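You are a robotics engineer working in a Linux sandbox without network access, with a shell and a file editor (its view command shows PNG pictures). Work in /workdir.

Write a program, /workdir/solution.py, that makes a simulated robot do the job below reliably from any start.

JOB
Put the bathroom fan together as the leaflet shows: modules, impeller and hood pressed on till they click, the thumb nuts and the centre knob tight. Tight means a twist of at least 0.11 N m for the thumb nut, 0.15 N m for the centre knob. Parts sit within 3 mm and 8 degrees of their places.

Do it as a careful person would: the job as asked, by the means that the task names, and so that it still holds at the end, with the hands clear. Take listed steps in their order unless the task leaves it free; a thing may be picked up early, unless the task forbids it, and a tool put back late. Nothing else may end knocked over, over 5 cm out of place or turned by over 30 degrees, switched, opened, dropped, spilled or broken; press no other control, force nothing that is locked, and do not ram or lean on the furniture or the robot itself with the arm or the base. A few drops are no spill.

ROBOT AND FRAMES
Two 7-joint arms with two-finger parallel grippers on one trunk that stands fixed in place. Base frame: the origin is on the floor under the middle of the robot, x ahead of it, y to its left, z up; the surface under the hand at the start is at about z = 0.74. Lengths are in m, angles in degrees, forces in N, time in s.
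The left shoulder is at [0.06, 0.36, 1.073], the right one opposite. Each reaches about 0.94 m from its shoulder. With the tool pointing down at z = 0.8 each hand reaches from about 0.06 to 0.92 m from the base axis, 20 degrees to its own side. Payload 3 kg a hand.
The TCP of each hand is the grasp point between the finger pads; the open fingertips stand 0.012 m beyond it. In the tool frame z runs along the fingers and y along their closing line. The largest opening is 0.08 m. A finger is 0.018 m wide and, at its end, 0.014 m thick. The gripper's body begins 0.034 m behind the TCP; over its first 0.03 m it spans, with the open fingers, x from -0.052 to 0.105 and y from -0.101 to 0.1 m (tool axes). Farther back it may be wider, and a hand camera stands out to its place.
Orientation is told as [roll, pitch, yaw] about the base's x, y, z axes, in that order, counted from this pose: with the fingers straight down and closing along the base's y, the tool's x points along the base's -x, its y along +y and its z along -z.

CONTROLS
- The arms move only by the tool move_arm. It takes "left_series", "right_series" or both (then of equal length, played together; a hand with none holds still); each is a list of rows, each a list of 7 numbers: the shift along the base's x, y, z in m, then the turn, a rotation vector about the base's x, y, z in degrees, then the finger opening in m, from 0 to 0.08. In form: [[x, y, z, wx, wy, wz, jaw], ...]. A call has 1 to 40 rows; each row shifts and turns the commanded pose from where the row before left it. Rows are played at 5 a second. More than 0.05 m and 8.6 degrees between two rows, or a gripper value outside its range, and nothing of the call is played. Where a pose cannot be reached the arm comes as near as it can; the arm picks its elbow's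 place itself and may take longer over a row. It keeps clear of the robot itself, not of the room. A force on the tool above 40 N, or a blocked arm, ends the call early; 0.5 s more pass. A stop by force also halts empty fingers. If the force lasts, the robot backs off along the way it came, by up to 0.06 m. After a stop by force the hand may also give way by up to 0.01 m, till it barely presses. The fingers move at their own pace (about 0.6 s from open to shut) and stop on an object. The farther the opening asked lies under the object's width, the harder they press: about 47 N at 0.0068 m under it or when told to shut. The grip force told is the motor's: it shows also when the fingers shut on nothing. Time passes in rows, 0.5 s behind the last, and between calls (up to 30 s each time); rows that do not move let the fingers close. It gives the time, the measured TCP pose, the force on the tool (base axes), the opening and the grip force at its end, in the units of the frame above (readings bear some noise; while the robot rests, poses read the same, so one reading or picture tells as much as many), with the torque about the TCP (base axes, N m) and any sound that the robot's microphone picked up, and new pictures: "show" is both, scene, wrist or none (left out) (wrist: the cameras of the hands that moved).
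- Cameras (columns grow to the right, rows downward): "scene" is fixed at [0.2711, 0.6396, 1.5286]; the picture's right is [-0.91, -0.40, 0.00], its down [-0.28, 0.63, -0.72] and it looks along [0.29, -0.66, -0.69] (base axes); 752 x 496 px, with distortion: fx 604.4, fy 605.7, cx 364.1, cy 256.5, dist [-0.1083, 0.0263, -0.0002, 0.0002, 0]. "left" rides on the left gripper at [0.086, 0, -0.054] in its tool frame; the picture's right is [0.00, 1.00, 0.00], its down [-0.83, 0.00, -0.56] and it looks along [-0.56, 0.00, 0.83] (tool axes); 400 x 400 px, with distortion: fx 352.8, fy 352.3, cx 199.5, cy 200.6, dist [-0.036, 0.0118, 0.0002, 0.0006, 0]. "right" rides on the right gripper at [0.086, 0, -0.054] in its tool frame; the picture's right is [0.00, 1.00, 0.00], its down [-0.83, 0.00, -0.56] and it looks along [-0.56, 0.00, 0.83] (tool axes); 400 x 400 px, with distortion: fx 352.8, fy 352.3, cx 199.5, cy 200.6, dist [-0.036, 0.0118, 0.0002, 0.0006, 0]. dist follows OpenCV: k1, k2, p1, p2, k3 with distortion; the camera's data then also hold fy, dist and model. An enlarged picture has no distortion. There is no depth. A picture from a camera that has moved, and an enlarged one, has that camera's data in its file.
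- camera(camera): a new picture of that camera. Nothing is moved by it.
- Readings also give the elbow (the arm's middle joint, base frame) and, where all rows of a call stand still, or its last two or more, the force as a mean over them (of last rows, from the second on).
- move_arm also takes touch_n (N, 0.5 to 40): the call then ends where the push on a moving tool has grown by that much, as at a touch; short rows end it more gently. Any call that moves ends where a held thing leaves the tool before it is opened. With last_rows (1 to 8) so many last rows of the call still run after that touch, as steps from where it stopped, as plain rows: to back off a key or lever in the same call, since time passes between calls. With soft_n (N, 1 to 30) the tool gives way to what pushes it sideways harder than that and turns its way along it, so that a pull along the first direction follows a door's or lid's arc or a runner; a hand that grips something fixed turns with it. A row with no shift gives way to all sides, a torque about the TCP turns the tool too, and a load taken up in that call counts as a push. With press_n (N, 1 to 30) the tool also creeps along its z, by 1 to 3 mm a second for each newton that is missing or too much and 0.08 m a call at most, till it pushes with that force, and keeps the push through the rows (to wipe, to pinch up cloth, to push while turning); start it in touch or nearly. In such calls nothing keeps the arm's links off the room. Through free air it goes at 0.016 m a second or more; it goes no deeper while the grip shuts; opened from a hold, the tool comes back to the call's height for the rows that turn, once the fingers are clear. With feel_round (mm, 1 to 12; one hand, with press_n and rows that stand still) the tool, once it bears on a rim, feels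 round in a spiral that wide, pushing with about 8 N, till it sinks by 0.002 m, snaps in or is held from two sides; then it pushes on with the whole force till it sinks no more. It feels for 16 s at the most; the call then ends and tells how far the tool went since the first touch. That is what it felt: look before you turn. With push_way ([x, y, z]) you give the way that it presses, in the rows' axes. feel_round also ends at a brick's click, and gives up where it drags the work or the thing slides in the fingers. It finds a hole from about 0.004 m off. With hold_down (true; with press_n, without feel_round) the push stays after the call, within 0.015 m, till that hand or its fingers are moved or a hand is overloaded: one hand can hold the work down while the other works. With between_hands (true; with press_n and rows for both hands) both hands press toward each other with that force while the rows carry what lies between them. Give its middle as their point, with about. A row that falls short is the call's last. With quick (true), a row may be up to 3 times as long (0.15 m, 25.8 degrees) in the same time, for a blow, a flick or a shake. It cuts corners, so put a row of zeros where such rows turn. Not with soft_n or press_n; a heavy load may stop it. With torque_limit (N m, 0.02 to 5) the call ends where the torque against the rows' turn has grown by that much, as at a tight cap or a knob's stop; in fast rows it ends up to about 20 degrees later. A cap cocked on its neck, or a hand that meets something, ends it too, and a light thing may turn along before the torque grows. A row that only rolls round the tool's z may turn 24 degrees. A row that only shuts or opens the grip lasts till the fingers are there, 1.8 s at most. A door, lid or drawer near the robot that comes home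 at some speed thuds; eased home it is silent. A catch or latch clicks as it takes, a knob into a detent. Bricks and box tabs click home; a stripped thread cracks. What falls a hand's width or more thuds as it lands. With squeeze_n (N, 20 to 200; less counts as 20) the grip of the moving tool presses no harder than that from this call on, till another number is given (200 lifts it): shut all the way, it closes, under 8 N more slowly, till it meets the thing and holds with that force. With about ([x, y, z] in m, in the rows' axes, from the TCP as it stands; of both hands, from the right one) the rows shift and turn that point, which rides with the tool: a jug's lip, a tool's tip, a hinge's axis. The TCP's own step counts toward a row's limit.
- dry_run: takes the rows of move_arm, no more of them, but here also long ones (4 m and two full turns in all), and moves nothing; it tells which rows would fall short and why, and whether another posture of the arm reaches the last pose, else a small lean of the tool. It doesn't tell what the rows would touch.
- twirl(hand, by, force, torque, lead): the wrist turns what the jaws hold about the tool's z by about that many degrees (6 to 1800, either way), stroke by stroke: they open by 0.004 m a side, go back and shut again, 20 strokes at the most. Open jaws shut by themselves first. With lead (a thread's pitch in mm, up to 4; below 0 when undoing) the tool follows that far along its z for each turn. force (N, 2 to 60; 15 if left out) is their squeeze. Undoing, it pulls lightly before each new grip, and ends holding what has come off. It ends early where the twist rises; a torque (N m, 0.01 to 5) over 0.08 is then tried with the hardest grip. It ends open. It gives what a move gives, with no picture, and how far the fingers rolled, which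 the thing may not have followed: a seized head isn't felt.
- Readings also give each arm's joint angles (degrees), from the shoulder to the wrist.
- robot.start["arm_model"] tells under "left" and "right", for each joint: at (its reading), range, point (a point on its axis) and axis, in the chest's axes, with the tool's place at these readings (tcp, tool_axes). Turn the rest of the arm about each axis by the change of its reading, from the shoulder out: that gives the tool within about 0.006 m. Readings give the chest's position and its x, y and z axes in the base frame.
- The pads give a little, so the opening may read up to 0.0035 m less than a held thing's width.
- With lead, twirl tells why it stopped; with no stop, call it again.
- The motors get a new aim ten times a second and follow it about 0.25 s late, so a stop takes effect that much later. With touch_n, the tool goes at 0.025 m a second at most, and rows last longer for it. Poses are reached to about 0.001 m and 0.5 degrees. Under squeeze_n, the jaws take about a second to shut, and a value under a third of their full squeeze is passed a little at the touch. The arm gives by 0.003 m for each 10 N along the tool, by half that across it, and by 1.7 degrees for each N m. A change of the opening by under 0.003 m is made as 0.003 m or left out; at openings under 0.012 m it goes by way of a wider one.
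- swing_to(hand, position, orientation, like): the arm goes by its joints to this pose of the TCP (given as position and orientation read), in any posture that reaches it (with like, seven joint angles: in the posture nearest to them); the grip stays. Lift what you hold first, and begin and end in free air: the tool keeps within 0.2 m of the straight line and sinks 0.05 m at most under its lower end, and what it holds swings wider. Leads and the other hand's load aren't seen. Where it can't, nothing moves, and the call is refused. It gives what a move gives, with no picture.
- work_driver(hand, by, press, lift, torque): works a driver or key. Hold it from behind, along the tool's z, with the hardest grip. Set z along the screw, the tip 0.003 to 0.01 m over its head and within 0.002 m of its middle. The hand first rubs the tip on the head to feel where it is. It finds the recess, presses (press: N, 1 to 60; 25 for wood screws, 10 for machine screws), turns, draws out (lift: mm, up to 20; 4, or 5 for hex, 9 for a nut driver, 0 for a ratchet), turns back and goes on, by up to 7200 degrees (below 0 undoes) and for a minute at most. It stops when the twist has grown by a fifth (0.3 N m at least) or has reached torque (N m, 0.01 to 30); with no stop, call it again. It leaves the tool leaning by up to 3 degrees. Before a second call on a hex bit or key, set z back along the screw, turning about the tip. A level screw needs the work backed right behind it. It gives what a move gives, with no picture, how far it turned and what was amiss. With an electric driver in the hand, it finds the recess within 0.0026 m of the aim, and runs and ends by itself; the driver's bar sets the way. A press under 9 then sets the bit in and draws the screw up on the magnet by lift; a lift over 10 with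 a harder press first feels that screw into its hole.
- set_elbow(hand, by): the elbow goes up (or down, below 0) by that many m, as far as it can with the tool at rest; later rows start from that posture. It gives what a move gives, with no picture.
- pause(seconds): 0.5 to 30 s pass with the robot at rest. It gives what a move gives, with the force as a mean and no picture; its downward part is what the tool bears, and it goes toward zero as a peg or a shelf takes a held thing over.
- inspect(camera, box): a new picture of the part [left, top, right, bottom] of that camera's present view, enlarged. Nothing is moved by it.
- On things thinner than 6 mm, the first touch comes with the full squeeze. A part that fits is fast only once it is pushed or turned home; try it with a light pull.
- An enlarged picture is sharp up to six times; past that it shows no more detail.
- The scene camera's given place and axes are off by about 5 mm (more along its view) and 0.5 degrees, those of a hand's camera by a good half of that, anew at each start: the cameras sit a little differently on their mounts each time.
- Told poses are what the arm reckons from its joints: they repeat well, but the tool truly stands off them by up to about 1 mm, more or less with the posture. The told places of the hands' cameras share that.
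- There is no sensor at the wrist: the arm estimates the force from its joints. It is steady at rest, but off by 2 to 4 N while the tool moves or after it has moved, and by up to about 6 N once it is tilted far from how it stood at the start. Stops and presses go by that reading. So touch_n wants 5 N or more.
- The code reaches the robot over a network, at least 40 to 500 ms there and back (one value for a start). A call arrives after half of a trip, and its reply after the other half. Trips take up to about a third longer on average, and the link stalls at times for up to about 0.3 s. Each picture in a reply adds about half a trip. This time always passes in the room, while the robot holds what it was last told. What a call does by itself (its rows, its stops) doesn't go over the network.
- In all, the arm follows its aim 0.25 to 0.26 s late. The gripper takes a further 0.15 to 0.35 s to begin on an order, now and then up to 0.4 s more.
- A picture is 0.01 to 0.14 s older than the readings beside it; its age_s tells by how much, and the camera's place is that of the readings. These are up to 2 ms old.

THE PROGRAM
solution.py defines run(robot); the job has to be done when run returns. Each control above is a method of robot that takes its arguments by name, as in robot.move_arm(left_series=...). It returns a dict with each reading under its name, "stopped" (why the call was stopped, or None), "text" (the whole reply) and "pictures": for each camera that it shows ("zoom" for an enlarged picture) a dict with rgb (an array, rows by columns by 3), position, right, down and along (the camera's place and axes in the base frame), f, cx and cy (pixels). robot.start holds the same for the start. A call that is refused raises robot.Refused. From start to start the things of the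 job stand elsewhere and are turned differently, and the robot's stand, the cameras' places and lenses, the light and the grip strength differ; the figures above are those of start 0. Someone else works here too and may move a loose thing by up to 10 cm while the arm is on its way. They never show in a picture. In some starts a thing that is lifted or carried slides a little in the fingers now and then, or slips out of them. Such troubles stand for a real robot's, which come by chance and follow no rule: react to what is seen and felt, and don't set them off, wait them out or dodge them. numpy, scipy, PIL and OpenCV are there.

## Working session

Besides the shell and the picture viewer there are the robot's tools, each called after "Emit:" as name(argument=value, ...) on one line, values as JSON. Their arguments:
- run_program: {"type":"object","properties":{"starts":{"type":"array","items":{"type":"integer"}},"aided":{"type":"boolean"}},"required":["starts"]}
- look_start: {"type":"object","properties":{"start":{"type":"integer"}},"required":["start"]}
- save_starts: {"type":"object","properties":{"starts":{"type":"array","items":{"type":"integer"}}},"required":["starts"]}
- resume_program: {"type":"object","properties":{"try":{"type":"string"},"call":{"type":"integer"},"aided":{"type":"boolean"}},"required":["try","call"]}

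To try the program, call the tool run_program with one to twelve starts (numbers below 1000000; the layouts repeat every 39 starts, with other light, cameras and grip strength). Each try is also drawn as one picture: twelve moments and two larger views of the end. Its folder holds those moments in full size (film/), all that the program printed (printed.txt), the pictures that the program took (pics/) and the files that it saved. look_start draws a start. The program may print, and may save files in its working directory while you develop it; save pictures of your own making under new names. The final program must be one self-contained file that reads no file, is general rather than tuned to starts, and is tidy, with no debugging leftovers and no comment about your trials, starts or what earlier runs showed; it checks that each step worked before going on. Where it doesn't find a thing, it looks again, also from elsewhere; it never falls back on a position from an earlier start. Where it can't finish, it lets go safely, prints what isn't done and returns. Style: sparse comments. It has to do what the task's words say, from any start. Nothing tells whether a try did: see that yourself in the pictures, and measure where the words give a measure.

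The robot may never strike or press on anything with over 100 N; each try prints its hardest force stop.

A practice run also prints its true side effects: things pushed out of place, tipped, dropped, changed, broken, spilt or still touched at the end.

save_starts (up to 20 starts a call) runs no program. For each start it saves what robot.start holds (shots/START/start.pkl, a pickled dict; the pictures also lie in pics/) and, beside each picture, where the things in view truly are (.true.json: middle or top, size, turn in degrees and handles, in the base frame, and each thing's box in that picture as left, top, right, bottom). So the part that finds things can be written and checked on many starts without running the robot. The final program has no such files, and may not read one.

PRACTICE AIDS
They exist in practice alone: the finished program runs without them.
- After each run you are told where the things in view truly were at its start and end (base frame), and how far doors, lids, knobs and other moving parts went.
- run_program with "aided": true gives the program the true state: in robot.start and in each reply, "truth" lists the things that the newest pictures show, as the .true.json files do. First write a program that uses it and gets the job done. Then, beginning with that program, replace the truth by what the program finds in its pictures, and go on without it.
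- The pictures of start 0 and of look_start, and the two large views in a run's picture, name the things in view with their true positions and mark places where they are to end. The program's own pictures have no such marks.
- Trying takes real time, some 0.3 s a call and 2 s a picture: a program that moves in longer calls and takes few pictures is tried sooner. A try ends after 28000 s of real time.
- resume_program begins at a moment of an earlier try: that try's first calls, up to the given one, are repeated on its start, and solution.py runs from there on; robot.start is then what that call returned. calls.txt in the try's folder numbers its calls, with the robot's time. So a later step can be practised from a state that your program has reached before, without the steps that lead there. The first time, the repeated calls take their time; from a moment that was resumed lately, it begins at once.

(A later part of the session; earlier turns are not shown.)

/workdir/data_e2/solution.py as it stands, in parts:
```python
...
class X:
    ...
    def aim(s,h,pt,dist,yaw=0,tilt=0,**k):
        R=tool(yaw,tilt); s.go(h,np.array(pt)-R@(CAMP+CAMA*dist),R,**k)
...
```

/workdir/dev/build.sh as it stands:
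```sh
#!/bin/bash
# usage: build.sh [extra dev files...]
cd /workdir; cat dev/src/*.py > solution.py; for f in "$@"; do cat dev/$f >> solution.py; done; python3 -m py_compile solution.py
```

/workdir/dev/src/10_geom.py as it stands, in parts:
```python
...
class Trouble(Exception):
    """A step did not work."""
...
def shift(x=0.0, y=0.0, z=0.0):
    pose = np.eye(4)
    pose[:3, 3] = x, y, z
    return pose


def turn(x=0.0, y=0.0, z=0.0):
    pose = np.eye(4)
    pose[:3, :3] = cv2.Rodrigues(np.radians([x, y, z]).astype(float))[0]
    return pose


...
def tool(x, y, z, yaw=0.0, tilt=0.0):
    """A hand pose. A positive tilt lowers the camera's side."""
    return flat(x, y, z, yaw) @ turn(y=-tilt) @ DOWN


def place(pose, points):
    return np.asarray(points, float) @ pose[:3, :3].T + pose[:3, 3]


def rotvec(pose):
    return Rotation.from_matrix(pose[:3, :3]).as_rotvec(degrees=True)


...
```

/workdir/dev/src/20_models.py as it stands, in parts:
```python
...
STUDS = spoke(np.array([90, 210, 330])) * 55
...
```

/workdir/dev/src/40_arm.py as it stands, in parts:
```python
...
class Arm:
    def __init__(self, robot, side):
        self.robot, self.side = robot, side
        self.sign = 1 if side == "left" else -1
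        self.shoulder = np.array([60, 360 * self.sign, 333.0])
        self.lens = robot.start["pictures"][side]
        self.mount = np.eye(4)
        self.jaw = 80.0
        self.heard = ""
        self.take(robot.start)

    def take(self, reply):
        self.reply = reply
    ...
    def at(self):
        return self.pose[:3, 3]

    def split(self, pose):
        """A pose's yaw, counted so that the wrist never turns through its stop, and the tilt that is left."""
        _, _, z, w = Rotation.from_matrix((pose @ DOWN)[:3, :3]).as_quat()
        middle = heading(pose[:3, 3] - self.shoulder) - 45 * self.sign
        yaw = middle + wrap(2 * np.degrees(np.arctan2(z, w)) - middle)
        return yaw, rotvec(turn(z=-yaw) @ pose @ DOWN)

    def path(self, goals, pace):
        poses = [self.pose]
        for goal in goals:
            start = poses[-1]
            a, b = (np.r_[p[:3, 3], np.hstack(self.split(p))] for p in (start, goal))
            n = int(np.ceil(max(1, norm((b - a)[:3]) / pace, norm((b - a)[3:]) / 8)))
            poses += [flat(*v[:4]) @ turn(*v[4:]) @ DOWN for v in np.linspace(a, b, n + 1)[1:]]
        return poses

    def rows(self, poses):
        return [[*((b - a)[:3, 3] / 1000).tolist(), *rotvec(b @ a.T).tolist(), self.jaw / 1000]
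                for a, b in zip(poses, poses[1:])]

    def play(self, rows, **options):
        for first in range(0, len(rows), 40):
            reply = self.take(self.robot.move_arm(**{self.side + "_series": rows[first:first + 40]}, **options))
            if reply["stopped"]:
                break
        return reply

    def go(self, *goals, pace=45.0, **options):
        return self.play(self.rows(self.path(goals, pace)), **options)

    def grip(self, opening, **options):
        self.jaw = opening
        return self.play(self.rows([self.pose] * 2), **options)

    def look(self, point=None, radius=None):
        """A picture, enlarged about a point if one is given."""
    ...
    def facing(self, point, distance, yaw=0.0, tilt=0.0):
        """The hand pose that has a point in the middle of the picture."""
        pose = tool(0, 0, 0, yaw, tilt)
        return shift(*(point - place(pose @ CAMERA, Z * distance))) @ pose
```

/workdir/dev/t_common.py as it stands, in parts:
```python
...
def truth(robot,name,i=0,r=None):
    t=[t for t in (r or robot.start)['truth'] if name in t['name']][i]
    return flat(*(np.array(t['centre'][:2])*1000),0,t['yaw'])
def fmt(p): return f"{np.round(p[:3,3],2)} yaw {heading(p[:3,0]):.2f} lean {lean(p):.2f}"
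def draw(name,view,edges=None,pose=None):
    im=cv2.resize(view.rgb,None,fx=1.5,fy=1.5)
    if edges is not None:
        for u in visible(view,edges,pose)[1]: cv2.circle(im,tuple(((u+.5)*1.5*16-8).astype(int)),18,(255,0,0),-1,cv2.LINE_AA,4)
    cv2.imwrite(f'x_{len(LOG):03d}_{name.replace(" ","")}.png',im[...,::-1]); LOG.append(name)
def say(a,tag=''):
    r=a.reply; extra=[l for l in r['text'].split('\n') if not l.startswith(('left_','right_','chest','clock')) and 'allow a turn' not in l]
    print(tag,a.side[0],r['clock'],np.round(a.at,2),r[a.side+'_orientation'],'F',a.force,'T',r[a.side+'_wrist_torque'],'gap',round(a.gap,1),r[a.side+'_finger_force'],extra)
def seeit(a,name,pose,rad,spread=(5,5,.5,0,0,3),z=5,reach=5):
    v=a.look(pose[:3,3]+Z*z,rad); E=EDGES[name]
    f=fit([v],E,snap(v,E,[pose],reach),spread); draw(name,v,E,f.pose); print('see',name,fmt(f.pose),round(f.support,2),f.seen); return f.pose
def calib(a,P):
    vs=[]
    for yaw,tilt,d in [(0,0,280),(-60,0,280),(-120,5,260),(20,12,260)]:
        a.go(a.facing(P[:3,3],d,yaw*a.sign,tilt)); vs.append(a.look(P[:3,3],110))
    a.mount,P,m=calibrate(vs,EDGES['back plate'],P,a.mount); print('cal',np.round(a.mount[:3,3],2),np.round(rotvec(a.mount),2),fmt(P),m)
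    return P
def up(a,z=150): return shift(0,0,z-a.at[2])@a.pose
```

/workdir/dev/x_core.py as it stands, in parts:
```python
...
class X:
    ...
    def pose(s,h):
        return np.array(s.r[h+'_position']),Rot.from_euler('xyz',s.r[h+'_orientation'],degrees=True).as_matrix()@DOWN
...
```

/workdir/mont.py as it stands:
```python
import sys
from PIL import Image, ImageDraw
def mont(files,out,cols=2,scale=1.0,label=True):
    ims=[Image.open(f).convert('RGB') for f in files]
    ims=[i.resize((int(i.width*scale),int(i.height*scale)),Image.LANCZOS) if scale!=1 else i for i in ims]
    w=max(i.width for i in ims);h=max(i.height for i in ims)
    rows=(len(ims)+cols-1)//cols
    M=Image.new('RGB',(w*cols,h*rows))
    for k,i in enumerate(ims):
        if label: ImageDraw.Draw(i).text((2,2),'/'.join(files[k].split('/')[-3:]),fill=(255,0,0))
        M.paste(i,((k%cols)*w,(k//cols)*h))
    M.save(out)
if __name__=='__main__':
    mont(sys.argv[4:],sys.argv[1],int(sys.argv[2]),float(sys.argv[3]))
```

View /workdir/start0/pics/000_scene.png

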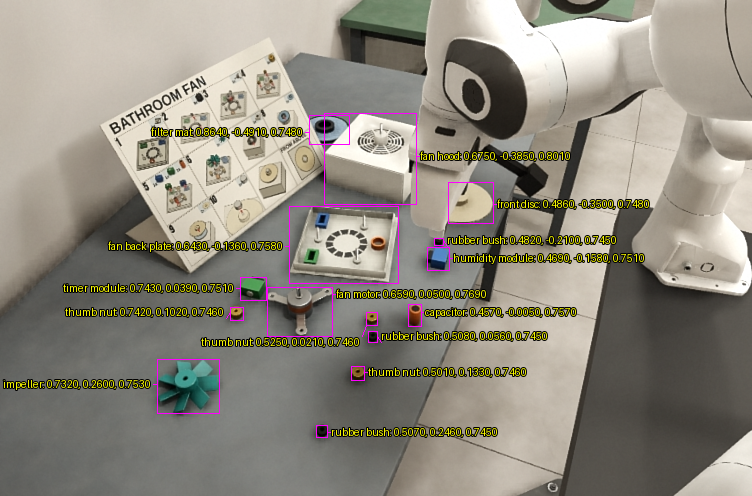

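```bash
cd /workdir; python3 - <<'E'
import re
s=open('dev/src/40_arm.py').read()
s=s.replace("""        self.heard = ""
        self.take(robot.start)
""","""        self.heard = ""
        self.take(robot.start)
        self.aim = self.pose
""")
s=s.replace("poses = [self.pose]\n        for goal","poses = [self.aim]\n        for goal")
s=s.replace("rotvec(b @ a.T)","rotvec(b @ inv(a))")
s=s.replace("""    def play(self, rows, **options):
        for first in range(0, len(rows), 40):
            reply = self.take(self.robot.move_arm(**{self.side + "_series": rows[first:first + 40]}, **options))
            if reply["stopped"]:
                break
        return reply

    def go(self, *goals, pace=45.0, **options):
        return self.play(self.rows(self.path(goals, pace)), **options)

    def grip(self, opening, **options):
        self.jaw = opening
        return self.play(self.rows([self.pose] * 2), **options)
""","""    def play(self, poses, **options):
        \"\"\"Moves through poses. Tells whether the last one was reached without a stop.\"\"\"
        rows = self.rows(poses)
        for first in range(0, len(rows), 40):
            reply = self.take(self.robot.move_arm(**{self.side + "_series": rows[first:first + 40]}, **options))
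            if reply["stopped"] or "out of reach" in reply["text"]:
                self.aim = self.pose
                return False
        self.aim = self.pose if "press_n" in options else poses[-1]
        return True

    def go(self, *goals, pace=45.0, **options):
        if not self.play(self.path(goals, pace), **options):
            raise Trouble(f"the {self.side} hand was stopped on its way")

    def feel(self, *goals, pace=45.0, **options):
        return not self.play(self.path(goals, pace), **options)

    def grip(self, opening, **options):
        self.jaw = opening
        self.play([self.aim] * 2, **options)
""")
open('dev/src/40_arm.py','w').write(s)
E
cat > dev/t1.py <<'E'
def descend(a, goal, heights, tag=''):
    err=np.zeros(3); rot=np.zeros(3)
    for h in heights:
        want=shift(0,0,h)@goal
        a.go(shift(*(want[:3,3]-err))@turn(*-rot)@shift(*-want[:3,3])@want,pace=20)
        err=a.at-a.aim[:3,3]; rot=rotvec(a.pose@inv(a.aim))
        print('  desc',h,np.round(a.at-want[:3,3],2),np.round(rotvec(a.pose@inv(want)),2))
    return err
def run(robot):
    L,R=Arm(robot,'left'),Arm(robot,'right')
    R.go(tool(420,-450,330))
    P=calib(L,truth(robot,'plate'))
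    L.go(up(L,200),tool(560,150,150))
    say(L,'base')
    for i in range(4):
        g=tool(560+20*i,150-50*i,60,-30*i); L.go(shift(0,0,60)@g); descend(L,g,[30,20,12,6,3,0])
    B=truth(robot,'bush',0)
    L.go(up(L,150),L.facing(B[:3,3],170)); B=seeit(L,'rubber bush',B,20,(5,5,.5,0,0,0))
    L.jaw=28; L.go(tool(*B[:2,3],60)); descend(L,tool(*B[:2,3],13.5),[20,8,0]); say(L,'down'); B=seeit(L,'rubber bush',B,20,(5,5,.5,0,0,0),reach=2)
    L.grip(0,squeeze_n=20); say(L,'grip'); B=seeit(L,'rubber bush',B,20,(5,5,.5,0,0,0),reach=2); H=inv(L.pose)@B; print('H',fmt(H))
    S=min(place(P,STUDS),key=lambda s:-s[1])
    L.go(up(L,100),tool(*S[:2],100)); say(L,'over')
    P=seeit(L,'back plate',P,110,(5,5,1,.2,.2,3)); S=min(place(P,STUDS),key=lambda s:-s[1])
    B=seeit(L,'rubber bush',L.pose@H,20,(5,5,.5,0,0,0),reach=2); H=inv(L.pose)@B; print('H',fmt(H))
    g=tool(0,0,0); g=shift(*(S-place(g,H[:3,3])))@g
    descend(L,g,[60,48,40]); say(L,'above'); print(S); draw('ab',L.look(S+Z*37,25))
    L.feel(shift(0,0,-34)@L.aim,touch_n=8); say(L,'in'); draw('in',L.look(S+Z*15,25))
    L.grip(24); L.go(up(L,100)); draw('done',L.look(S+Z*15,25)); say(L)
E
dev/build.sh t_common.py t1.py
```

```text
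(no output)
```

Emit:
run_program(starts=[0], aided=true)

```text
start 0: the program ran to its end; ended at 78 s after 59 calls; force stops 0; side effects: none; picture: runs/009_start0/film.png
truly, at the start (base frame, m): fan back plate middle [0.643, -0.136, 0.758], turned -74.0 degrees; rubber bush middle [0.507, 0.246, 0.745], turned -17.0 degrees; rubber bush middle [0.482, -0.21, 0.745], turned 127.0 degrees; rubber bush middle [0.508, 0.056, 0.745], turned -85.0 degrees; fan motor middle [0.659, 0.05, 0.769], turned -90.0 degrees; capacitor middle [0.457, -0.005, 0.757], turned -139.0 degrees; filter mat middle [0.864, -0.491, 0.748], turned 101.0 degrees; front disc middle [0.486, -0.35, 0.748], turned 80.0 degrees; thumb nut middle [0.501, 0.133, 0.746], turned -161.0 degrees; thumb nut middle [0.742, 0.102, 0.746], turned 144.0 degrees; thumb nut middle [0.525, 0.021, 0.746], turned 91.0 degrees; impeller middle [0.732, 0.26, 0.753], turned -150.0 degrees; timer module middle [0.743, 0.039, 0.751], turned -174.0 degrees; humidity module middle [0.469, -0.158, 0.751], turned -82.0 degrees; fan hood middle [0.675, -0.385, 0.801], turned -91.0 degrees; centre knob middle [0.491, -0.534, 0.749], turned 58.0 degrees
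truly, at the end (base frame, m): fan back plate middle [0.644, -0.136, 0.758], turned -74.0 degrees; rubber bush middle [0.604, -0.097, 0.755], turned -20.0 degrees; rubber bush middle [0.482, -0.21, 0.745], turned 127.0 degrees; rubber bush middle [0.508, 0.056, 0.745], turned -85.0 degrees; fan motor middle [0.66, 0.049, 0.769], turned -90.0 degrees; capacitor middle [0.457, -0.005, 0.757], turned -139.0 degrees; filter mat middle [0.864, -0.491, 0.748], turned 101.0 degrees; front disc middle [0.486, -0.35, 0.748], turned 80.0 degrees; thumb nut middle [0.501, 0.133, 0.746], turned -161.0 degrees; thumb nut middle [0.742, 0.102, 0.746], turned 144.0 degrees; thumb nut middle [0.525, 0.021, 0.746], turned 91.0 degrees; impeller middle [0.732, 0.26, 0.753], turned -150.0 degrees; timer module middle [0.743, 0.039, 0.751], turned -174.0 degrees; humidity module middle [0.469, -0.158, 0.751], turned -82.0 degrees; fan hood middle [0.675, -0.385, 0.801], turned -91.0 degrees; centre knob middle [0.491, -0.534, 0.749], turned 58.0 degrees
c 3 [ 0.  -0.1  0.2] [-0.1  0.  -0.1]
  desc 0 [-0.1 -0.1  0.4] [ 0.5 -0.3 -0.1]
  desc 30 [0.  0.2 0.2] [ 0.21 -0.24  0.3 ]
  desc 20 [ 0.1 -0.3 -0.2] [ 0.01  0.22 -0.2 ]
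  desc 12 [ 0.3 -0.2  0.2] [ 0.01  0.22 -0.2 ]
  desc 6 [-0.2  0.   0.2] [-0.15 -0.26  0.1 ]
  desc 3 [-0.1  0.2 -0.1] [-0.19 -0.12  0.2 ]
  desc 0 [ 0.3  0.2 -0.5] [ 0.27  0.07 -0.3 ]
  desc 30 [-0.1  0.6  0.1] [ 0.32 -0.16  0.3 ]
  desc 20 [ 0.5 -0.4  0.2] [-0.41  0.11 -0.2 ]
  desc 12 [-0.1  0.4 -0.3] [ 0.07  0.27 -0.2 ]
  desc 6 [ 0.3 -0.7 -0.2] [ 0.32 -0.16  0.3 ]
  desc 3 [0.  0.5 0.3] [-0.27  0.07 -0.1 ]
  desc 0 [-0.7  0.  -0.2] [-0.02 -0.36 -0.1 ]
  desc 30 [-0.2 -0.2  0.5] [ 0.1 -0.1  0.1]
  desc 20 [-0.1 -0.2 -0.3] [ 0.1 -0.2  0.1]
  desc 12 [-0.1  0.2 -0.8] [-0.1  0.3  0.1]
  desc 6 [-0.1  0.4  1. ] [ 0.1 -0.2 -0.4]
  desc 3 [ 0.2 -0.2 -0.5] [-0.1  0.3  0.1]
  desc 0 [0.4 0.1 0.1] [ 0.1 -0.2  0.1]
see rubber bush [ 5.0796e+02  2.4651e+02 -3.3000e-01] yaw -17.00 lean 0.00 1.0 58
  desc 20 [-0.06  0.29  0.1 ] [0.1 0.1 0.1]
  desc 8 [ 0.04  0.59 -0.5 ] [0.1 0.1 0.1]
  desc 0 [ 0.54 -0.91  0.  ] [-0.3 -0.1 -0. ]
down l 59.1 [508.5 245.6  13.5] [-0.3, -0.1, 0.0] F [-1.   0.5  0.1] T [0.08, -0.11, -0.14] gap 28.1 0.0 []
see rubber bush [5.0742e+02 2.4617e+02 1.1000e-01] yaw -17.00 lean 0.00 0.86 58
grip l 61.6 [508.4 246.   13.7] [-0.3, -0.1, 0.1] F [-0.9  0.9  0. ] T [0.04, -0.13, -0.14] gap 13.2 17.4 []
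see rubber bush [5.0712e+02 2.4677e+02 4.6000e-01] yaw -17.00 lean 0.00 0.68 25
H [ 1.3   0.84 13.24] yaw -162.90 lean 179.68
over l 65.8 [605.1 -94.4  99.3] [-0.1, 0.2, 0.2] F [-1.3 -1.1 -0.7] T [0.07, -0.23, -0.09] gap 12.9 17.7 []
see back plate [ 6.4393e+02 -1.3561e+02 -3.0000e-01] yaw -74.07 lean 0.18 0.97 268
see rubber bush [604.53 -94.7   86.15] yaw -16.90 lean 0.36 0.58 24
H [ 0.53 -0.27 13.15] yaw -162.90 lean 179.68
  desc 60 [-0.04  0.28 -0.45] [-0.   0.2  0.2]
  desc 48 [ 0.36  0.08 -0.25] [ 0.2 -0.3 -0.4]
  desc 40 [-0.04 -0.12  0.05] [-0.1  0.2  0.2]
above l 70.9 [604.9 -97.2  52.9] [-0.1, 0.2, 0.2] F [ 0.4 -0.2 -0.9] T [0.12, -0.12, 0.1] gap 12.9 17.2 []
[ 6.04414821e+02 -9.73555591e+01 -3.08747289e-01]
in l 73.9 [605.6 -97.4  23.4] [-0.1, 0.2, 0.2] F [ 0.2 -0.3 -1.9] T [0.09, 0.01, 0.07] gap 14.5 23.6 ["stopped in row 1 (left hand): the force on the tool changed by as much as was asked; the commanded pose now lies on the row's line, as far along as the tool got"]
 l 77.0 [604.9 -96.9 100.2] [-0.1, 0.2, 0.2] F [ 0.2 -0.5 -0.9] T [0.2, -0.11, -0.12] gap 24.4 0.1 []
```

```bash
cd /workdir; head -12 runs/009*/printed.txt | cut -c1-200; python3 mont.py tmp/m.png 3 0.6 runs/009*/x_*.png; cat runs/009*/calls.txt | tail -8
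```

```text
cal [0.8  0.52 4.23] [-0.39  0.08  0.15] [ 643.54 -134.96    0.  ] yaw -74.14 lean 0.00 0.24032326454135033
base l 18.3 [559.8 150.4 149.8] [-0.3, 0.0, -0.3] F [-1.1  0.5 -0.3] T [0.06, -0.11, 0.08] gap 79.9 0.0 []
  desc 30 [ 0.1 -0.1  0.1] [-0.2  0.  -0.1]
  desc 20 [-0.1  0.5 -0.3] [0.3 0.2 0.4]
  desc 12 [ 0.4 -0.4 -0.3] [-0.2  0.  -0.1]
  desc 6 [0.  0.6 0.2] [-0.1  0.  -0.1]
  desc 3 [ 0.  -0.1  0.2] [-0.1  0.  -0.1]
  desc 0 [-0.1 -0.1  0.4] [ 0.5 -0.3 -0.1]
  desc 30 [0.  0.2 0.2] [ 0.21 -0.24  0.3 ]
  desc 20 [ 0.1 -0.3 -0.2] [ 0.01  0.22 -0.2 ]
  desc 12 [ 0.3 -0.2  0.2] [ 0.01  0.22 -0.2 ]
  desc 6 [-0.2  0.   0.2] [-0.15 -0.26  0.1 ]
52 69.9 s move_arm
53 70.9 s move_arm
54 71.2 s inspect
55 73.9 s move_arm
56 74.2 s inspect
57 75.6 s move_arm
58 77.0 s move_arm
59 77.3 s inspect
```

View /workdir/tmp/m.png

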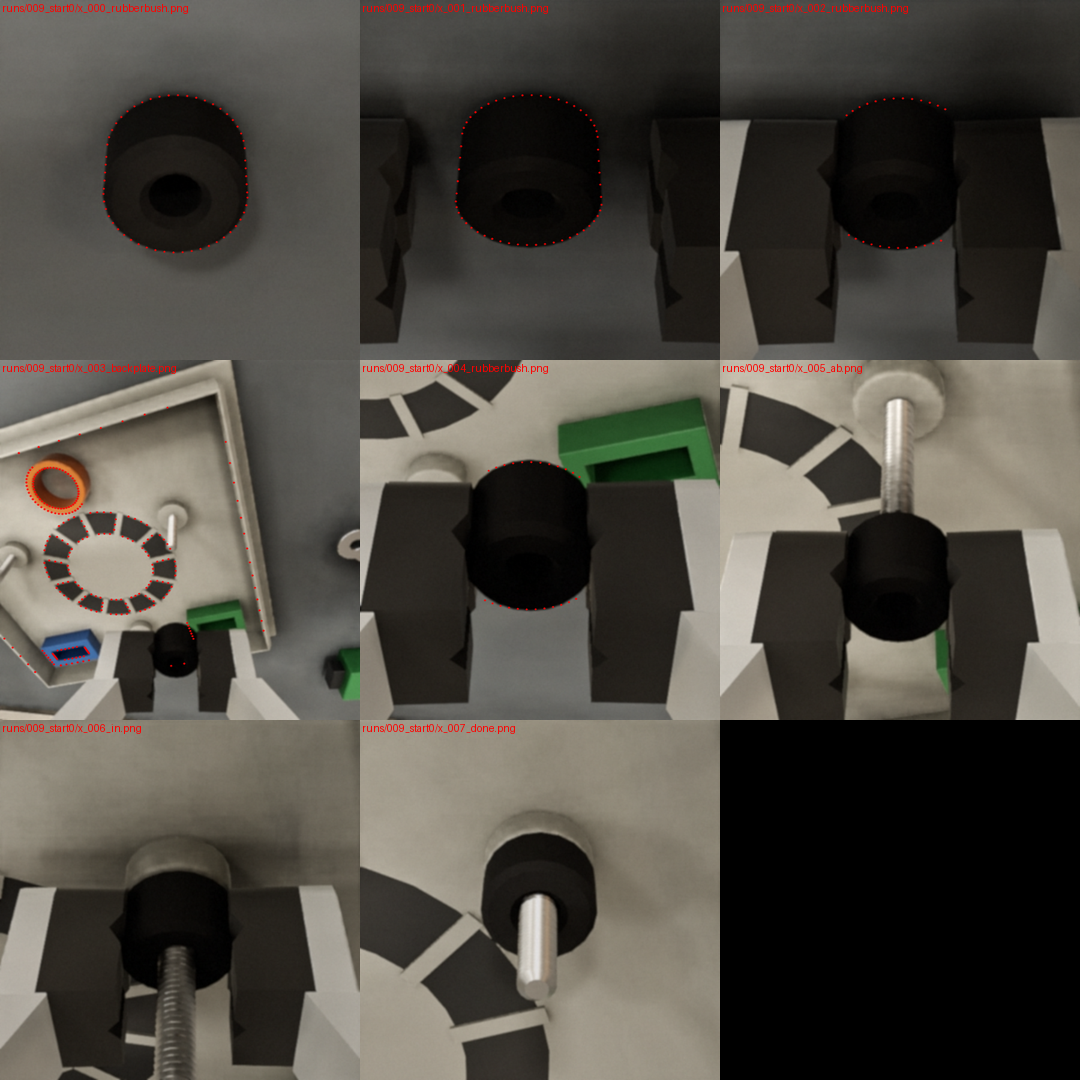

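```bash
cd /workdir; python3 - <<'E'
import pickle,numpy as np
T=pickle.load(open('truth.pkl','rb'))
print(T[0][0])
for s in range(39):
    t=T[s]; P=[x for x in t if 'plate' in x['name']]
    if not P: print(s,'no plate'); continue
    P=P[0]; c=np.array(P['centre'][:2])*1000; y=P['yaw']
    d=lambda p:[int(np.hypot(p[0]-60,p[1]-360*k)) for k in (1,-1)]
    st=[c+55*np.array([np.cos(np.radians(y+a)),np.sin(np.radians(y+a))]) for a in (90,210,330)]
    far=[(x['name'].split()[-1][:4],min(d(np.array(x['centre'])*1000))) for x in t if min(d(np.array(x['centre'])*1000))>780 and 'leaf' not in x['name']]
    print(s,c.round().astype(int),int(y),d(c),[d(p) for p in st],far)
E
```

```text
{'name': 'fan back plate', 'centre': [0.643, -0.136, 0.758], 'size': [0.182, 0.182, 0.037], 'yaw': -74.0, 'tilt': 0, 'foot_top_z': [0.74, 0.777], 'box': [239, 154, 391, 292]}
0 [ 643 -136] -74 [765, 624] [[797, 679], [710, 603], [791, 594]] [('mat', 814)]
1 [608   9] 72 [650, 660] [[597, 628], [690, 642], [667, 715]] [('moto', 785), ('nut', 845)]
2 [ 710 -100] -90 [796, 700] [[841, 751], [746, 694], [803, 657]] [('nut', 872)]
3 [663  43] -89 [681, 725] [[729, 772], [634, 729], [682, 676]] [('mat', 781)]
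4 [729  73] -88 [727, 796] [[778, 844], [683, 799], [725, 749]] [('moto', 788), ('capa', 818), ('nut', 864)]
5 [560 -50] -90 [646, 588] [[690, 635], [595, 592], [657, 540]] []
6 [643  25] -93 [672, 698] [[721, 743], [627, 706], [671, 648]] [('nut', 793)]
7 [806 -40] 70 [846, 811] [[792, 772], [881, 800], [868, 864]] [('plat', 811), ('moto', 786), ('impe', 839), ('modu', 787), ('hood', 797)]
8 [ 671 -103] 0 [766, 662] [[734, 686], [746, 608], [821, 697]] [('bush', 865), ('mat', 805)]
9 [625  59] -82 [640, 703] [[685, 752], [590, 704], [648, 657]] [('nut', 795)]
10 [725 -86] 99 [800, 719] [[761, 665], [853, 736], [790, 758]] [('bush', 797), ('mat', 812), ('nut', 793), ('nut', 877)]
11 [ 670 -150] 93 [795, 645] [[755, 592], [847, 660], [784, 685]] [('moto', 887), ('mat', 852), ('nut', 786), ('impe', 807)]
12 [615 -54] -93 [692, 633] [[738, 681], [643, 637], [698, 585]] []
13 [ 660 -100] -90 [756, 653] [[800, 704], [705, 649], [765, 610]] [('impe', 786), ('modu', 792), ('knob', 817)]
14 [734  19] 152 [755, 773] [[756, 727], [803, 822], [708, 772]] []
15 [ 527 -113] 93 [664, 528] [[629, 478], [718, 536], [649, 574]] []
16 [ 671 -103] -98 [766, 662] [[815, 710], [719, 665], [767, 615]] [('mat', 788), ('nut', 811)]
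17 [ 714 -104] 88 [801, 702] [[756, 652], [851, 710], [800, 747]] []
18 [673  32] -103 [695, 727] [[748, 767], [657, 744], [683, 674]] [('nut', 787), ('nut', 821)]
19 [747 -52] 3 [801, 752] [[771, 774], [778, 698], [855, 788]] [('moto', 782)]
20 [653 -27] -93 [708, 680] [[756, 727], [660, 684], [710, 631]] []
21 [620  82] -77 [625, 713] [[668, 763], [574, 711], [636, 668]] []
22 [ 702 -106] -88 [793, 690] [[837, 742], [742, 682], [802, 649]] []
23 [550  13] -91 [600, 615] [[646, 659], [551, 626], [607, 565]] []
24 [ 616 -156] -165 [758, 592] [[805, 589], [762, 642], [710, 548]] [('moto', 834), ('impe', 806)]
25 [681  50] -90 [694, 744] [[743, 790], [648, 749], [692, 695]] [('nut', 807), ('impe', 820)]
26 [ 630 -105] -91 [735, 624] [[779, 674], [684, 622], [745, 580]] []
27 [684 -25] 82 [733, 708] [[683, 664], [778, 704], [741, 758]] []
28 [ 681 -164] 177 [812, 651] [[846, 634], [835, 705], [757, 617]] []
29 [564  18] -180 [609, 630] [[641, 598], [634, 684], [554, 610]] [('moto', 787), ('impe', 841)]
30 [744 -53] -175 [799, 749] [[832, 733], [822, 803], [744, 714]] [('capa', 823), ('impe', 819)]
31 [657 -32] 95 [714, 681] [[671, 631], [765, 689], [708, 726]] [('bush', 803), ('capa', 872), ('impe', 833)]
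32 [714 -13] -91 [752, 740] [[801, 788], [706, 741], [753, 693]] [('bush', 877), ('nut', 833)]
33 [579   9] -88 [626, 636] [[671, 683], [576, 642], [634, 588]] []
34 [771 -52] -93 [821, 774] [[871, 824], [776, 773], [820, 729]] [('mat', 855)]
35 [710   0] -90 [743, 743] [[791, 791], [696, 744], [744, 696]] [('modu', 811)]
36 [660 -50] -90 [726, 675] [[772, 724], [677, 675], [732, 629]] [('modu', 794)]
37 [683  12] -76 [713, 725] [[754, 778], [661, 715], [728, 686]] []
38 [ 664 -153] -92 [792, 638] [[836, 690], [741, 632], [802, 596]] []
```

Emit:
look_start(start=5)

```text
clock: 0.0
left_position: [0.6038, 0.1515, 1.0563]
left_orientation: [0.0, 0.0, -0.1]
left_wrist_force: [0.0, 0.0, 0.0]
left_wrist_torque: [0.0, 0.0, 0.0]
left_finger_gap: 0.0799
left_finger_force: 0.0
left_joint angles: [17.4, 6.7, 3.7, 112.4, -0.5, 61.0, 21.3]
left_elbow: [0.1712, 0.319, 1.3772]
right_position: [0.5665, -0.3336, 1.0594]
right_orientation: [0.0, 0.0, -0.1]
right_wrist_force: [0.0, 0.0, 0.0]
right_wrist_torque: [0.0, 0.0, 0.0]
right_finger_gap: 0.0799
right_finger_force: 0.0
right_joint angles: [-0.5, -6.1, 3.4, 127.5, 0.5, 58.6, 2.7]
right_elbow: [0.1079, -0.3558, 1.396]
chest position: [0.0, -0.0, 1.0731]
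chest axes: [[1.0, 0.0, 0.0], [0.0, 1.0, 0.0], [0.0, 0.0, 1.0]]
pictures: runs/010_start5/pics/000_scene.png, runs/010_start5/pics/000_right.png, runs/010_start5/pics/000_left.png
```

```bash
cd /workdir; python3 - <<'E'
import pickle,numpy as np
T=pickle.load(open('truth.pkl','rb'))
for s in (5,):
  for t in T[s]: print(t['name'],t['centre'],t['yaw'],t['size'])
S=pickle.load(open('shots/5/start.pkl','rb')); import pprint; pprint.pprint(S['arm_model']['left'],width=200,compact=True)
print([ (s,len(T[s])) for s in T if len(T[s])<17])
E
```

```text
fan back plate [0.56, -0.05, 0.758] -90.0 [0.182, 0.182, 0.037]
rubber bush [0.381, -0.112, 0.745] -74.0 [0.016, 0.016, 0.01]
rubber bush [0.521, 0.088, 0.745] 162.0 [0.016, 0.016, 0.01]
rubber bush [0.426, 0.202, 0.745] -124.0 [0.016, 0.016, 0.01]
fan motor [0.571, 0.175, 0.769] 0.0 [0.114, 0.101, 0.058]
capacitor [0.378, 0.342, 0.757] -104.0 [0.02, 0.02, 0.034]
filter mat [0.587, -0.564, 0.748] 75.0 [0.12, 0.12, 0.016]
front disc [0.421, -0.252, 0.748] -172.0 [0.144, 0.144, 0.016]
thumb nut [0.365, -0.013, 0.746] 43.0 [0.02, 0.02, 0.012]
thumb nut [0.475, 0.216, 0.746] -112.0 [0.02, 0.02, 0.012]
thumb nut [0.634, 0.37, 0.746] -122.0 [0.02, 0.02, 0.012]
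impeller [0.548, 0.361, 0.753] -91.0 [0.094, 0.096, 0.026]
timer module [0.437, 0.137, 0.751] 107.0 [0.036, 0.022, 0.036]
humidity module [0.646, 0.27, 0.751] 11.0 [0.036, 0.022, 0.036]
fan hood [0.623, -0.287, 0.801] -80.0 [0.178, 0.178, 0.122]
centre knob [0.476, -0.457, 0.749] 53.0 [0.026, 0.026, 0.018]
{'at': [17.44, 6.67, 3.66, 112.36, -0.47, 60.97, 21.25],
 'axis': [[0.0, 0.0, -1.0], [0.2997, 0.954, 0.0], [-0.1109, 0.0348, -0.9932], [0.3596, 0.9331, -0.0074], [-0.8147, 0.3178, 0.4851], [0.3633, 0.9317, -0.0003], [0.0, 0.0003, 1.0]],
 'point': [[0.06, 0.36, 0.0], [0.06, 0.36, 0.0], [0.095, 0.349, 0.3139], [0.1715, 0.3195, 0.3043], [0.5218, 0.1835, 0.1902], [0.5218, 0.1835, 0.1902], [0.6038, 0.1515, 0.0832]],
 'range': [[-164.0, 164.0], [-99.0, 99.0], [-164.0, 164.0], [6.0, 174.0], [-164.0, 164.0], [-33.0, 179.0], [-209.0, 119.0]],
 'slides': [False, False, False, False, False, False, False],
 'tcp': [0.6038, 0.1515, -0.0168],
 'tool_axes': [[-1.0, 0.0009, 0.0], [0.0009, 1.0, -0.0003], [0.0, -0.0003, -1.0]]}
[(0, 16), (1, 16), (2, 16), (3, 16), (4, 16), (5, 16), (6, 16), (7, 16), (8, 16), (9, 16), (10, 16), (11, 16), (12, 16), (13, 15), (14, 16), (15, 16), (16, 16), (17, 16), (18, 16), (19, 16), (20, 16), (21, 16), (22, 16), (23, 16), (24, 16), (25, 16), (26, 16), (27, 16), (28, 16), (29, 16), (30, 16), (31, 16), (32, 16), (33, 16), (34, 16), (35, 16), (36, 16), (37, 16), (38, 16)]
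```

View /workdir/runs/010_start5/pics/000_scene.png

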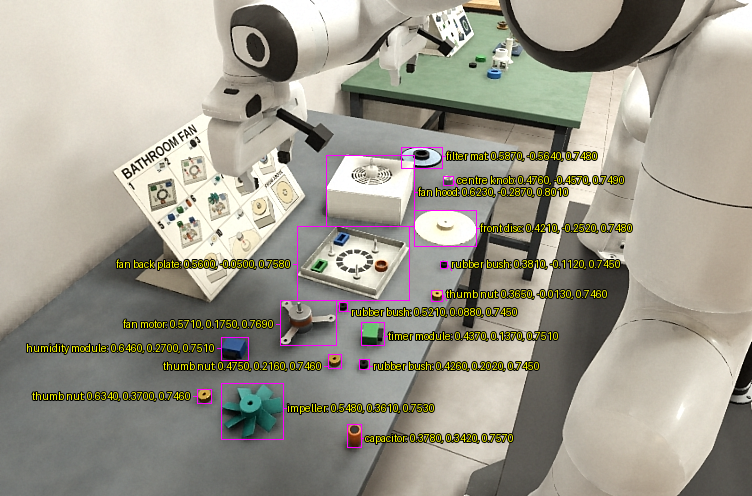

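```bash
cd /workdir; cat > dev/t_phys.py <<'E'
def txt(a): return [l[:300] for l in a.reply['text'].split('\n') if not l.startswith(('left_','right_','chest','clock')) and 'allow a turn' not in l]
def pick(a,name,G,z,opening,yaw=0,rad=20,squeeze=20,spread=(5,5,.3,0,0,0),zc=5,reach=5):
    a.go(up(a,170),a.facing(G[:3,3]+Z*zc,max(170,rad*3+60),yaw)); B=seeit(a,name,G,rad,spread,zc,reach)
    a.jaw=opening; a.go(tool(*B[:2,3],z+70,yaw)); a.go(tool(*B[:2,3],z,yaw),pace=20,touch_n=15)
    B=seeit(a,name,B,rad,spread,zc,2)
    a.grip(0,squeeze_n=squeeze); say(a,'grip'); H=inv(a.pose)@B
    a.go(up(a,150),pace=30); return H
def inhand(a,name,H,rad,spread=(2,2,.3,0,0,0),zc=5):
    B=seeit(a,name,a.pose@H,rad,spread,zc,2); H=inv(a.pose)@B; print('H',fmt(H)); return H
def plate(a,P): return seeit(a,'back plate',P,110,(3,3,.3,.05,.05,2),reach=3)
def hold_for(target,H,yaw):
    g=tool(0,0,0,yaw); return shift(*(target-place(g,H[:3,3])))@g
E
cat > dev/t2.py <<'E'
def run(robot):
    L,R=Arm(robot,'left'),Arm(robot,'right')
    R.go(tool(420,-450,330))
    P=calib(L,truth(robot,'plate'))
    for i,off in enumerate([(1.2,0),(0,1.8),(-2.4,0)]):
        H=pick(L,'rubber bush',truth(robot,'bush',i),13.5,28)
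        S=place(P,STUDS[i]); L.go(tool(*S[:2],150),tool(*S[:2],70)); P=plate(L,P); S=place(P,STUDS[i]); H=inhand(L,'rubber bush',H,20)
        g=hold_for(S+(*off,0),H,0); L.go(shift(0,0,41)@g,pace=20); print('err',L.at-L.aim[:3,3])
        L.feel(shift(0,0,6)@g,touch_n=8); say(L,'in')
        if L.at[2]>30:
            L.go(shift(0,0,42)@g); H=inhand(L,'rubber bush',H,20); g=hold_for(S,H,0); L.go(shift(0,0,41)@g,pace=20); L.feel(shift(0,0,6)@g,touch_n=8); say(L,'in2')
        L.grip(24); L.go(up(L,100))
    M=truth(robot,'motor')@shift(0,-14,0)
    H=pick(L,'motor',M,28,56,0,75,40,(5,5,.3,0,0,3),15)
    H=inhand(L,'motor',H,75,(2,2,.3,.5,.5,1),15)
    g=min((P@turn(z=k)@inv(H) for k in (0,120,240)),key=lambda g:abs(L.split(g)[0]+30))
    L.go(shift(0,0,130)@g,shift(0,0,60)@g); P=plate(L,P); H=inhand(L,'motor',H,75,(2,2,.3,.5,.5,1),15)
    g=min((P@turn(z=k)@inv(H) for k in (0,120,240)),key=lambda g:abs(L.split(g)[0]+30))
    L.go(shift(0,0,31)@g,pace=20); say(L,'above'); draw('ab',L.look())
    L.feel(shift(0,0,5)@g,touch_n=10); say(L,'in'); print(fmt(inv(P)@L.pose@H)); draw('in',L.look())
    L.grip(54); L.go(up(L,150)); P=plate(L,P); seeit(L,'motor',P@shift(z=9.5),75,(2,2,2,1,1,2),15,2)
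    H=pick(L,'thumb nut',truth(robot,'nut',1),14,32)
    S=place(P,STUDS[0]); L.go(tool(*S[:2],150),tool(*S[:2],90)); P=plate(L,P); S=place(P,STUDS[0]); H=inhand(L,'thumb nut',H,20)
    g=hold_for(S,H,0); L.go(shift(0,0,41)@g,pace=20); print('err',L.at-L.aim[:3,3])
    L.feel(shift(0,0,20)@g,touch_n=6); say(L,'in'); draw('nut',L.look(S+Z*35,25))
    print(L.mount.tolist(),P.tolist())
E
dev/build.sh t_common.py t_phys.py t2.py
```

```text
(no output)
```

Emit:
run_program(starts=[5], aided=true)

```text
start 5: the program ran to its end; ended at 109 s after 91 calls; force stops 0; side effects: wr fan nut1 is still touched; picture: runs/011_start5/film.png
truly, at the start (base frame, m): fan back plate middle [0.56, -0.05, 0.758], turned -90.0 degrees; rubber bush middle [0.381, -0.112, 0.745], turned -74.0 degrees; rubber bush middle [0.521, 0.088, 0.745], turned 162.0 degrees; rubber bush middle [0.426, 0.202, 0.745], turned -124.0 degrees; fan motor middle [0.571, 0.175, 0.769], turned 0.0 degrees; capacitor middle [0.378, 0.342, 0.757], turned -104.0 degrees; filter mat middle [0.587, -0.564, 0.748], turned 75.0 degrees; front disc middle [0.421, -0.252, 0.748], turned -172.0 degrees; thumb nut middle [0.365, -0.013, 0.746], turned 43.0 degrees; thumb nut middle [0.475, 0.216, 0.746], turned -112.0 degrees; thumb nut middle [0.634, 0.37, 0.746], turned -122.0 degrees; impeller middle [0.548, 0.361, 0.753], turned -91.0 degrees; timer module middle [0.437, 0.137, 0.751], turned 107.0 degrees; humidity module middle [0.646, 0.27, 0.751], turned 11.0 degrees; fan hood middle [0.623, -0.287, 0.801], turned -80.0 degrees; centre knob middle [0.476, -0.457, 0.749], turned 53.0 degrees
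truly, at the end (base frame, m): fan back plate middle [0.56, -0.049, 0.758], turned -90.0 degrees; rubber bush middle [0.615, -0.049, 0.755], turned -69.0 degrees; rubber bush middle [0.533, 0.0, 0.755], turned 157.0 degrees; fan motor middle [0.553, -0.036, 0.777], turned 30.0 degrees; capacitor middle [0.378, 0.342, 0.757], turned -104.0 degrees; filter mat middle [0.587, -0.564, 0.748], turned 75.0 degrees; front disc middle [0.421, -0.252, 0.748], turned -172.0 degrees; thumb nut middle [0.365, -0.013, 0.746], turned 43.0 degrees; thumb nut middle [0.617, -0.048, 0.783], turned -112.0 degrees; thumb nut middle [0.634, 0.37, 0.746], turned -122.0 degrees; impeller middle [0.548, 0.361, 0.753], turned -91.0 degrees; timer module middle [0.437, 0.137, 0.751], turned 107.0 degrees; humidity module middle [0.646, 0.27, 0.751], turned 11.0 degrees; fan hood middle [0.623, -0.287, 0.801], turned -80.0 degrees; centre knob middle [0.476, -0.457, 0.749], turned 53.0 degrees; fan leaflet middle [0.873, -0.025, 0.873], turned -87.0 degrees
0.1] F [-0.4  0.4  0.2] T [0.05, -0.12, -0.1] gap 14.4 21.4 ["stopped in row 1 (left hand): the force on the tool changed by as much as was asked; the commanded pose now lies on the row's line, as far along as the tool got"]
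see motor [5.7103e+02 1.6031e+02 2.8000e-01] yaw -0.55 lean 0.00 0.72 172
see motor [570.35 159.85   0.97] yaw -0.59 lean 0.00 0.46 123
grip l 80.1 [571.4 160.1  28.1] [-0.1, 0.1, -0.1] F [ 0.1 -0.3  0.8] T [0.14, 0.1, -0.2] gap 41.2 38.4 []
see motor [570.03 160.33 123.5 ] yaw -0.20 lean 0.51 0.47 102
H [ 1.13 -0.22 26.9 ] yaw -179.90 lean 179.38
see back plate [ 5.5881e+02 -4.9970e+01  2.0000e-01] yaw -90.12 lean 0.02 0.79 282
see motor [558.53 -51.2   60.24] yaw -89.92 lean 0.52 0.55 102
H [ 0.04 -0.53 26.86] yaw -179.88 lean 179.41
above l 88.9 [559.3 -48.1  58.6] [-0.7, -0.1, 30.0] F [ 0.6 -0.5 -2.7] T [0.22, -0.23, -0.15] gap 41.2 38.9 []
in l 90.6 [560.  -48.3  36. ] [-0.3, -0.1, 29.8] F [-2.1  1.4  4.5] T [0.29, 0.07, -0.05] gap 41.2 38.7 []
[-1.09  1.52  8.94] yaw 119.80 lean 0.38
see back plate [558.91 -50.16   0.  ] yaw -90.35 lean 0.03 0.84 329
see motor [559.4  -48.58   8.46] yaw -90.52 lean 0.84 0.69 174
see thumb nut [4.744e+02 2.156e+02 1.100e-01] yaw -112.00 lean 0.00 0.83 82
see thumb nut [4.7352e+02 2.1521e+02 2.3000e-01] yaw -112.00 lean 0.00 0.75 83
grip l 102.5 [475.9 217.   14.3] [-0.1, -0.2, -0.1] F [-0.5  0.   0.7] T [-0.05, -0.1, 0.03] gap 18.2 20.1 []
see back plate [ 5.5868e+02 -4.9470e+01 -6.0000e-02] yaw -90.31 lean 0.03 0.71 189
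see thumb nut [612.85 -49.34  77.31] yaw -112.00 lean 0.10 0.96 53
H [ 2.42 -0.02 13.87] yaw -68.10 lean 179.78
err [1.89678029 1.24342642 0.79962225]
in l 108.8 [617.7 -48.   50.8] [-0.1, -0.2, -0.1] F [ 0.1  0.5 -0.4] T [0.02, -0.07, -0.03] gap 18.2 20.2 ["stopped in row 1 (left hand): the force on the tool changed by as much as was asked; the commanded pose now lies on the row's line, as far along as the tool got"]
[[0.9999993616177633, 0.00025541863574655, -0.0011006931391431966, -0.57935584082], [-0.000257075994308346, 0.9999988331444013, -0.0015058624668479953, -1.4013045296545639], [0.0011003072294563496, 0.0015061444673153124, 0.9999982604249091, -4.138662898480486], [0.0, 0.0, 0.0, 1.0]] [[-0.00542355517453559, 0.9999852757708685, 0.00018245747226058913, 558.682630908881], [-0.9999851758345044, -0.005423642557235012, 0.00048188447459642967, -49.46790744363277], [0.0004828669633304429, -0.0001798412404450515, 0.999999867248303, -0.06255199892929131], [0.0, 0.0, 0.0, 1.0]]
```

```bash
cd /workdir; sed -i 's/^import pickle$/import pickle\nnp.set_printoptions(suppress=True)/' dev/t_common.py; head -32 runs/011*/printed.txt | cut -c1-200; python3 mont.py tmp/m.png 4 0.55 $(ls runs/011*/x_*.png | tail -16)
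```

```text
cal [-0.58 -1.4  -4.14] [ 0.09 -0.06 -0.01] [558.93 -50.79   0.  ] yaw -90.07 lean 0.00 0.11208713384347073
see rubber bush [ 3.8050e+02 -1.1276e+02 -4.0000e-02] yaw -74.00 lean 0.00 1.0 58
see rubber bush [ 3.7970e+02 -1.1269e+02  1.1000e-01] yaw -74.00 lean 0.00 0.67 58
grip l 20.6 [ 380.5 -112.9   12.8] [0.2, 0.0, -0.1] F [0.4 0.1 0.5] T [0.04, -0.06, 0.16] gap 13.0 17.3 []
see back plate [ 5.5847e+02 -5.0790e+01  2.0000e-02] yaw -90.05 lean 0.01 1.0 189
see rubber bush [611.41 -49.65  58.01] yaw -74.00 lean 0.22 0.64 25
H [ 3.14  1.72 12.78] yaw -106.10 lean 179.80
err [ 0.28747039 -0.2396717  -0.39636999]
in l 26.4 [617.8 -53.2  49.3] [0.2, 0.0, -0.1] F [-0.3  0.2  0.2] T [0.28, -0.05, 0.03] gap 13.0 16.8 ["stopped in row 1 (left hand): the force on the tool changed by as much as was asked; the command
see rubber bush [618.89 -51.91  42.48] yaw -74.00 lean 0.45 0.68 25
H [-0.55 -0.46 12.72] yaw -106.10 lean 179.80
in2 l 30.5 [613.3 -49.9  22.4] [-0.2, -0.2, -0.1] F [ 0.2 -0.3  0.2] T [0.01, -0.08, 0.12] gap 14.4 20.2 ["stopped in row 1 (left hand): the force on the tool changed by as much as was asked; the comm
see rubber bush [5.2026e+02 8.7290e+01 2.0000e-02] yaw 162.00 lean 0.00 1.0 63
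see rubber bush [5.1988e+02 8.7530e+01 2.4000e-01] yaw 162.00 lean 0.00 0.64 58
grip l 41.9 [520.1  87.   13.6] [0.1, 0.1, 0.4] F [-1.4  0.5  0.1] T [-0.02, -0.27, 0.12] gap 12.8 17.8 []
see back plate [ 5.5862e+02 -5.0720e+01  1.5000e-01] yaw -90.03 lean 0.02 0.94 250
see rubber bush [531.09  -3.32  57.03] yaw 162.00 lean 0.10 0.65 23
H [-0.3   0.36 13.28] yaw 18.40 lean 179.86
err [-0.25315853 -0.37223876  0.4895499 ]
in l 48.4 [530.9  -1.6  23.1] [0.1, 0.1, 0.4] F [-1.  -0.2  0.5] T [0.23, -0.15, 0.01] gap 14.4 20.8 ["stopped in row 1 (left hand): the force on the tool changed by as much as was asked; the commande
see rubber bush [ 4.2573e+02  2.0234e+02 -1.5000e-01] yaw -124.00 lean 0.00 1.0 58
see rubber bush [4.2520e+02 2.0211e+02 4.0000e-02] yaw -124.00 lean 0.00 0.74 58
grip l 59.6 [425.8 202.3  13.3] [-0.1, 0.0, -0.1] F [ 0.3 -0.2  0.1] T [0.28, 0.06, -0.06] gap 12.8 18.4 []
see back plate [ 5.5847e+02 -5.0370e+01 -1.1000e-01] yaw -90.02 lean 0.02 0.94 248
see rubber bush [530.46 -99.34  57.24] yaw -124.00 lean 0.00 0.67 24
H [ 0.94 -0.42 13.26] yaw -56.10 lean 179.90
err [-0.3898185  -0.227639   -0.46961907]
in l 65.9 [529.2 -97.8  50.1] [-0.1, 0.1, -0.1] F [0.  1.2 0. ] T [-0.03, -0.04, 0.04] gap 12.8 18.1 ["stopped in row 1 (left hand): the force on the tool changed by as much as was asked; the commande
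see rubber bush [530.41 -98.21  41.61] yaw -124.00 lean 0.00 0.54 24
H [-0.81 -0.59 13.19] yaw -56.10 lean 179.90
in2 l 69.7 [530.5 -97.2  22.7] [0.0, 0.1, -0.1] F [-0.4  0.4  0.2] T [0.05, -0.12, -0.1] gap 14.4 21.4 ["stopped in row 1 (left hand): the force on the tool changed by as much as was asked; the comman
see motor [5.7103e+02 1.6031e+02 2.8000e-01] yaw -0.55 lean 0.00 0.72 172
```

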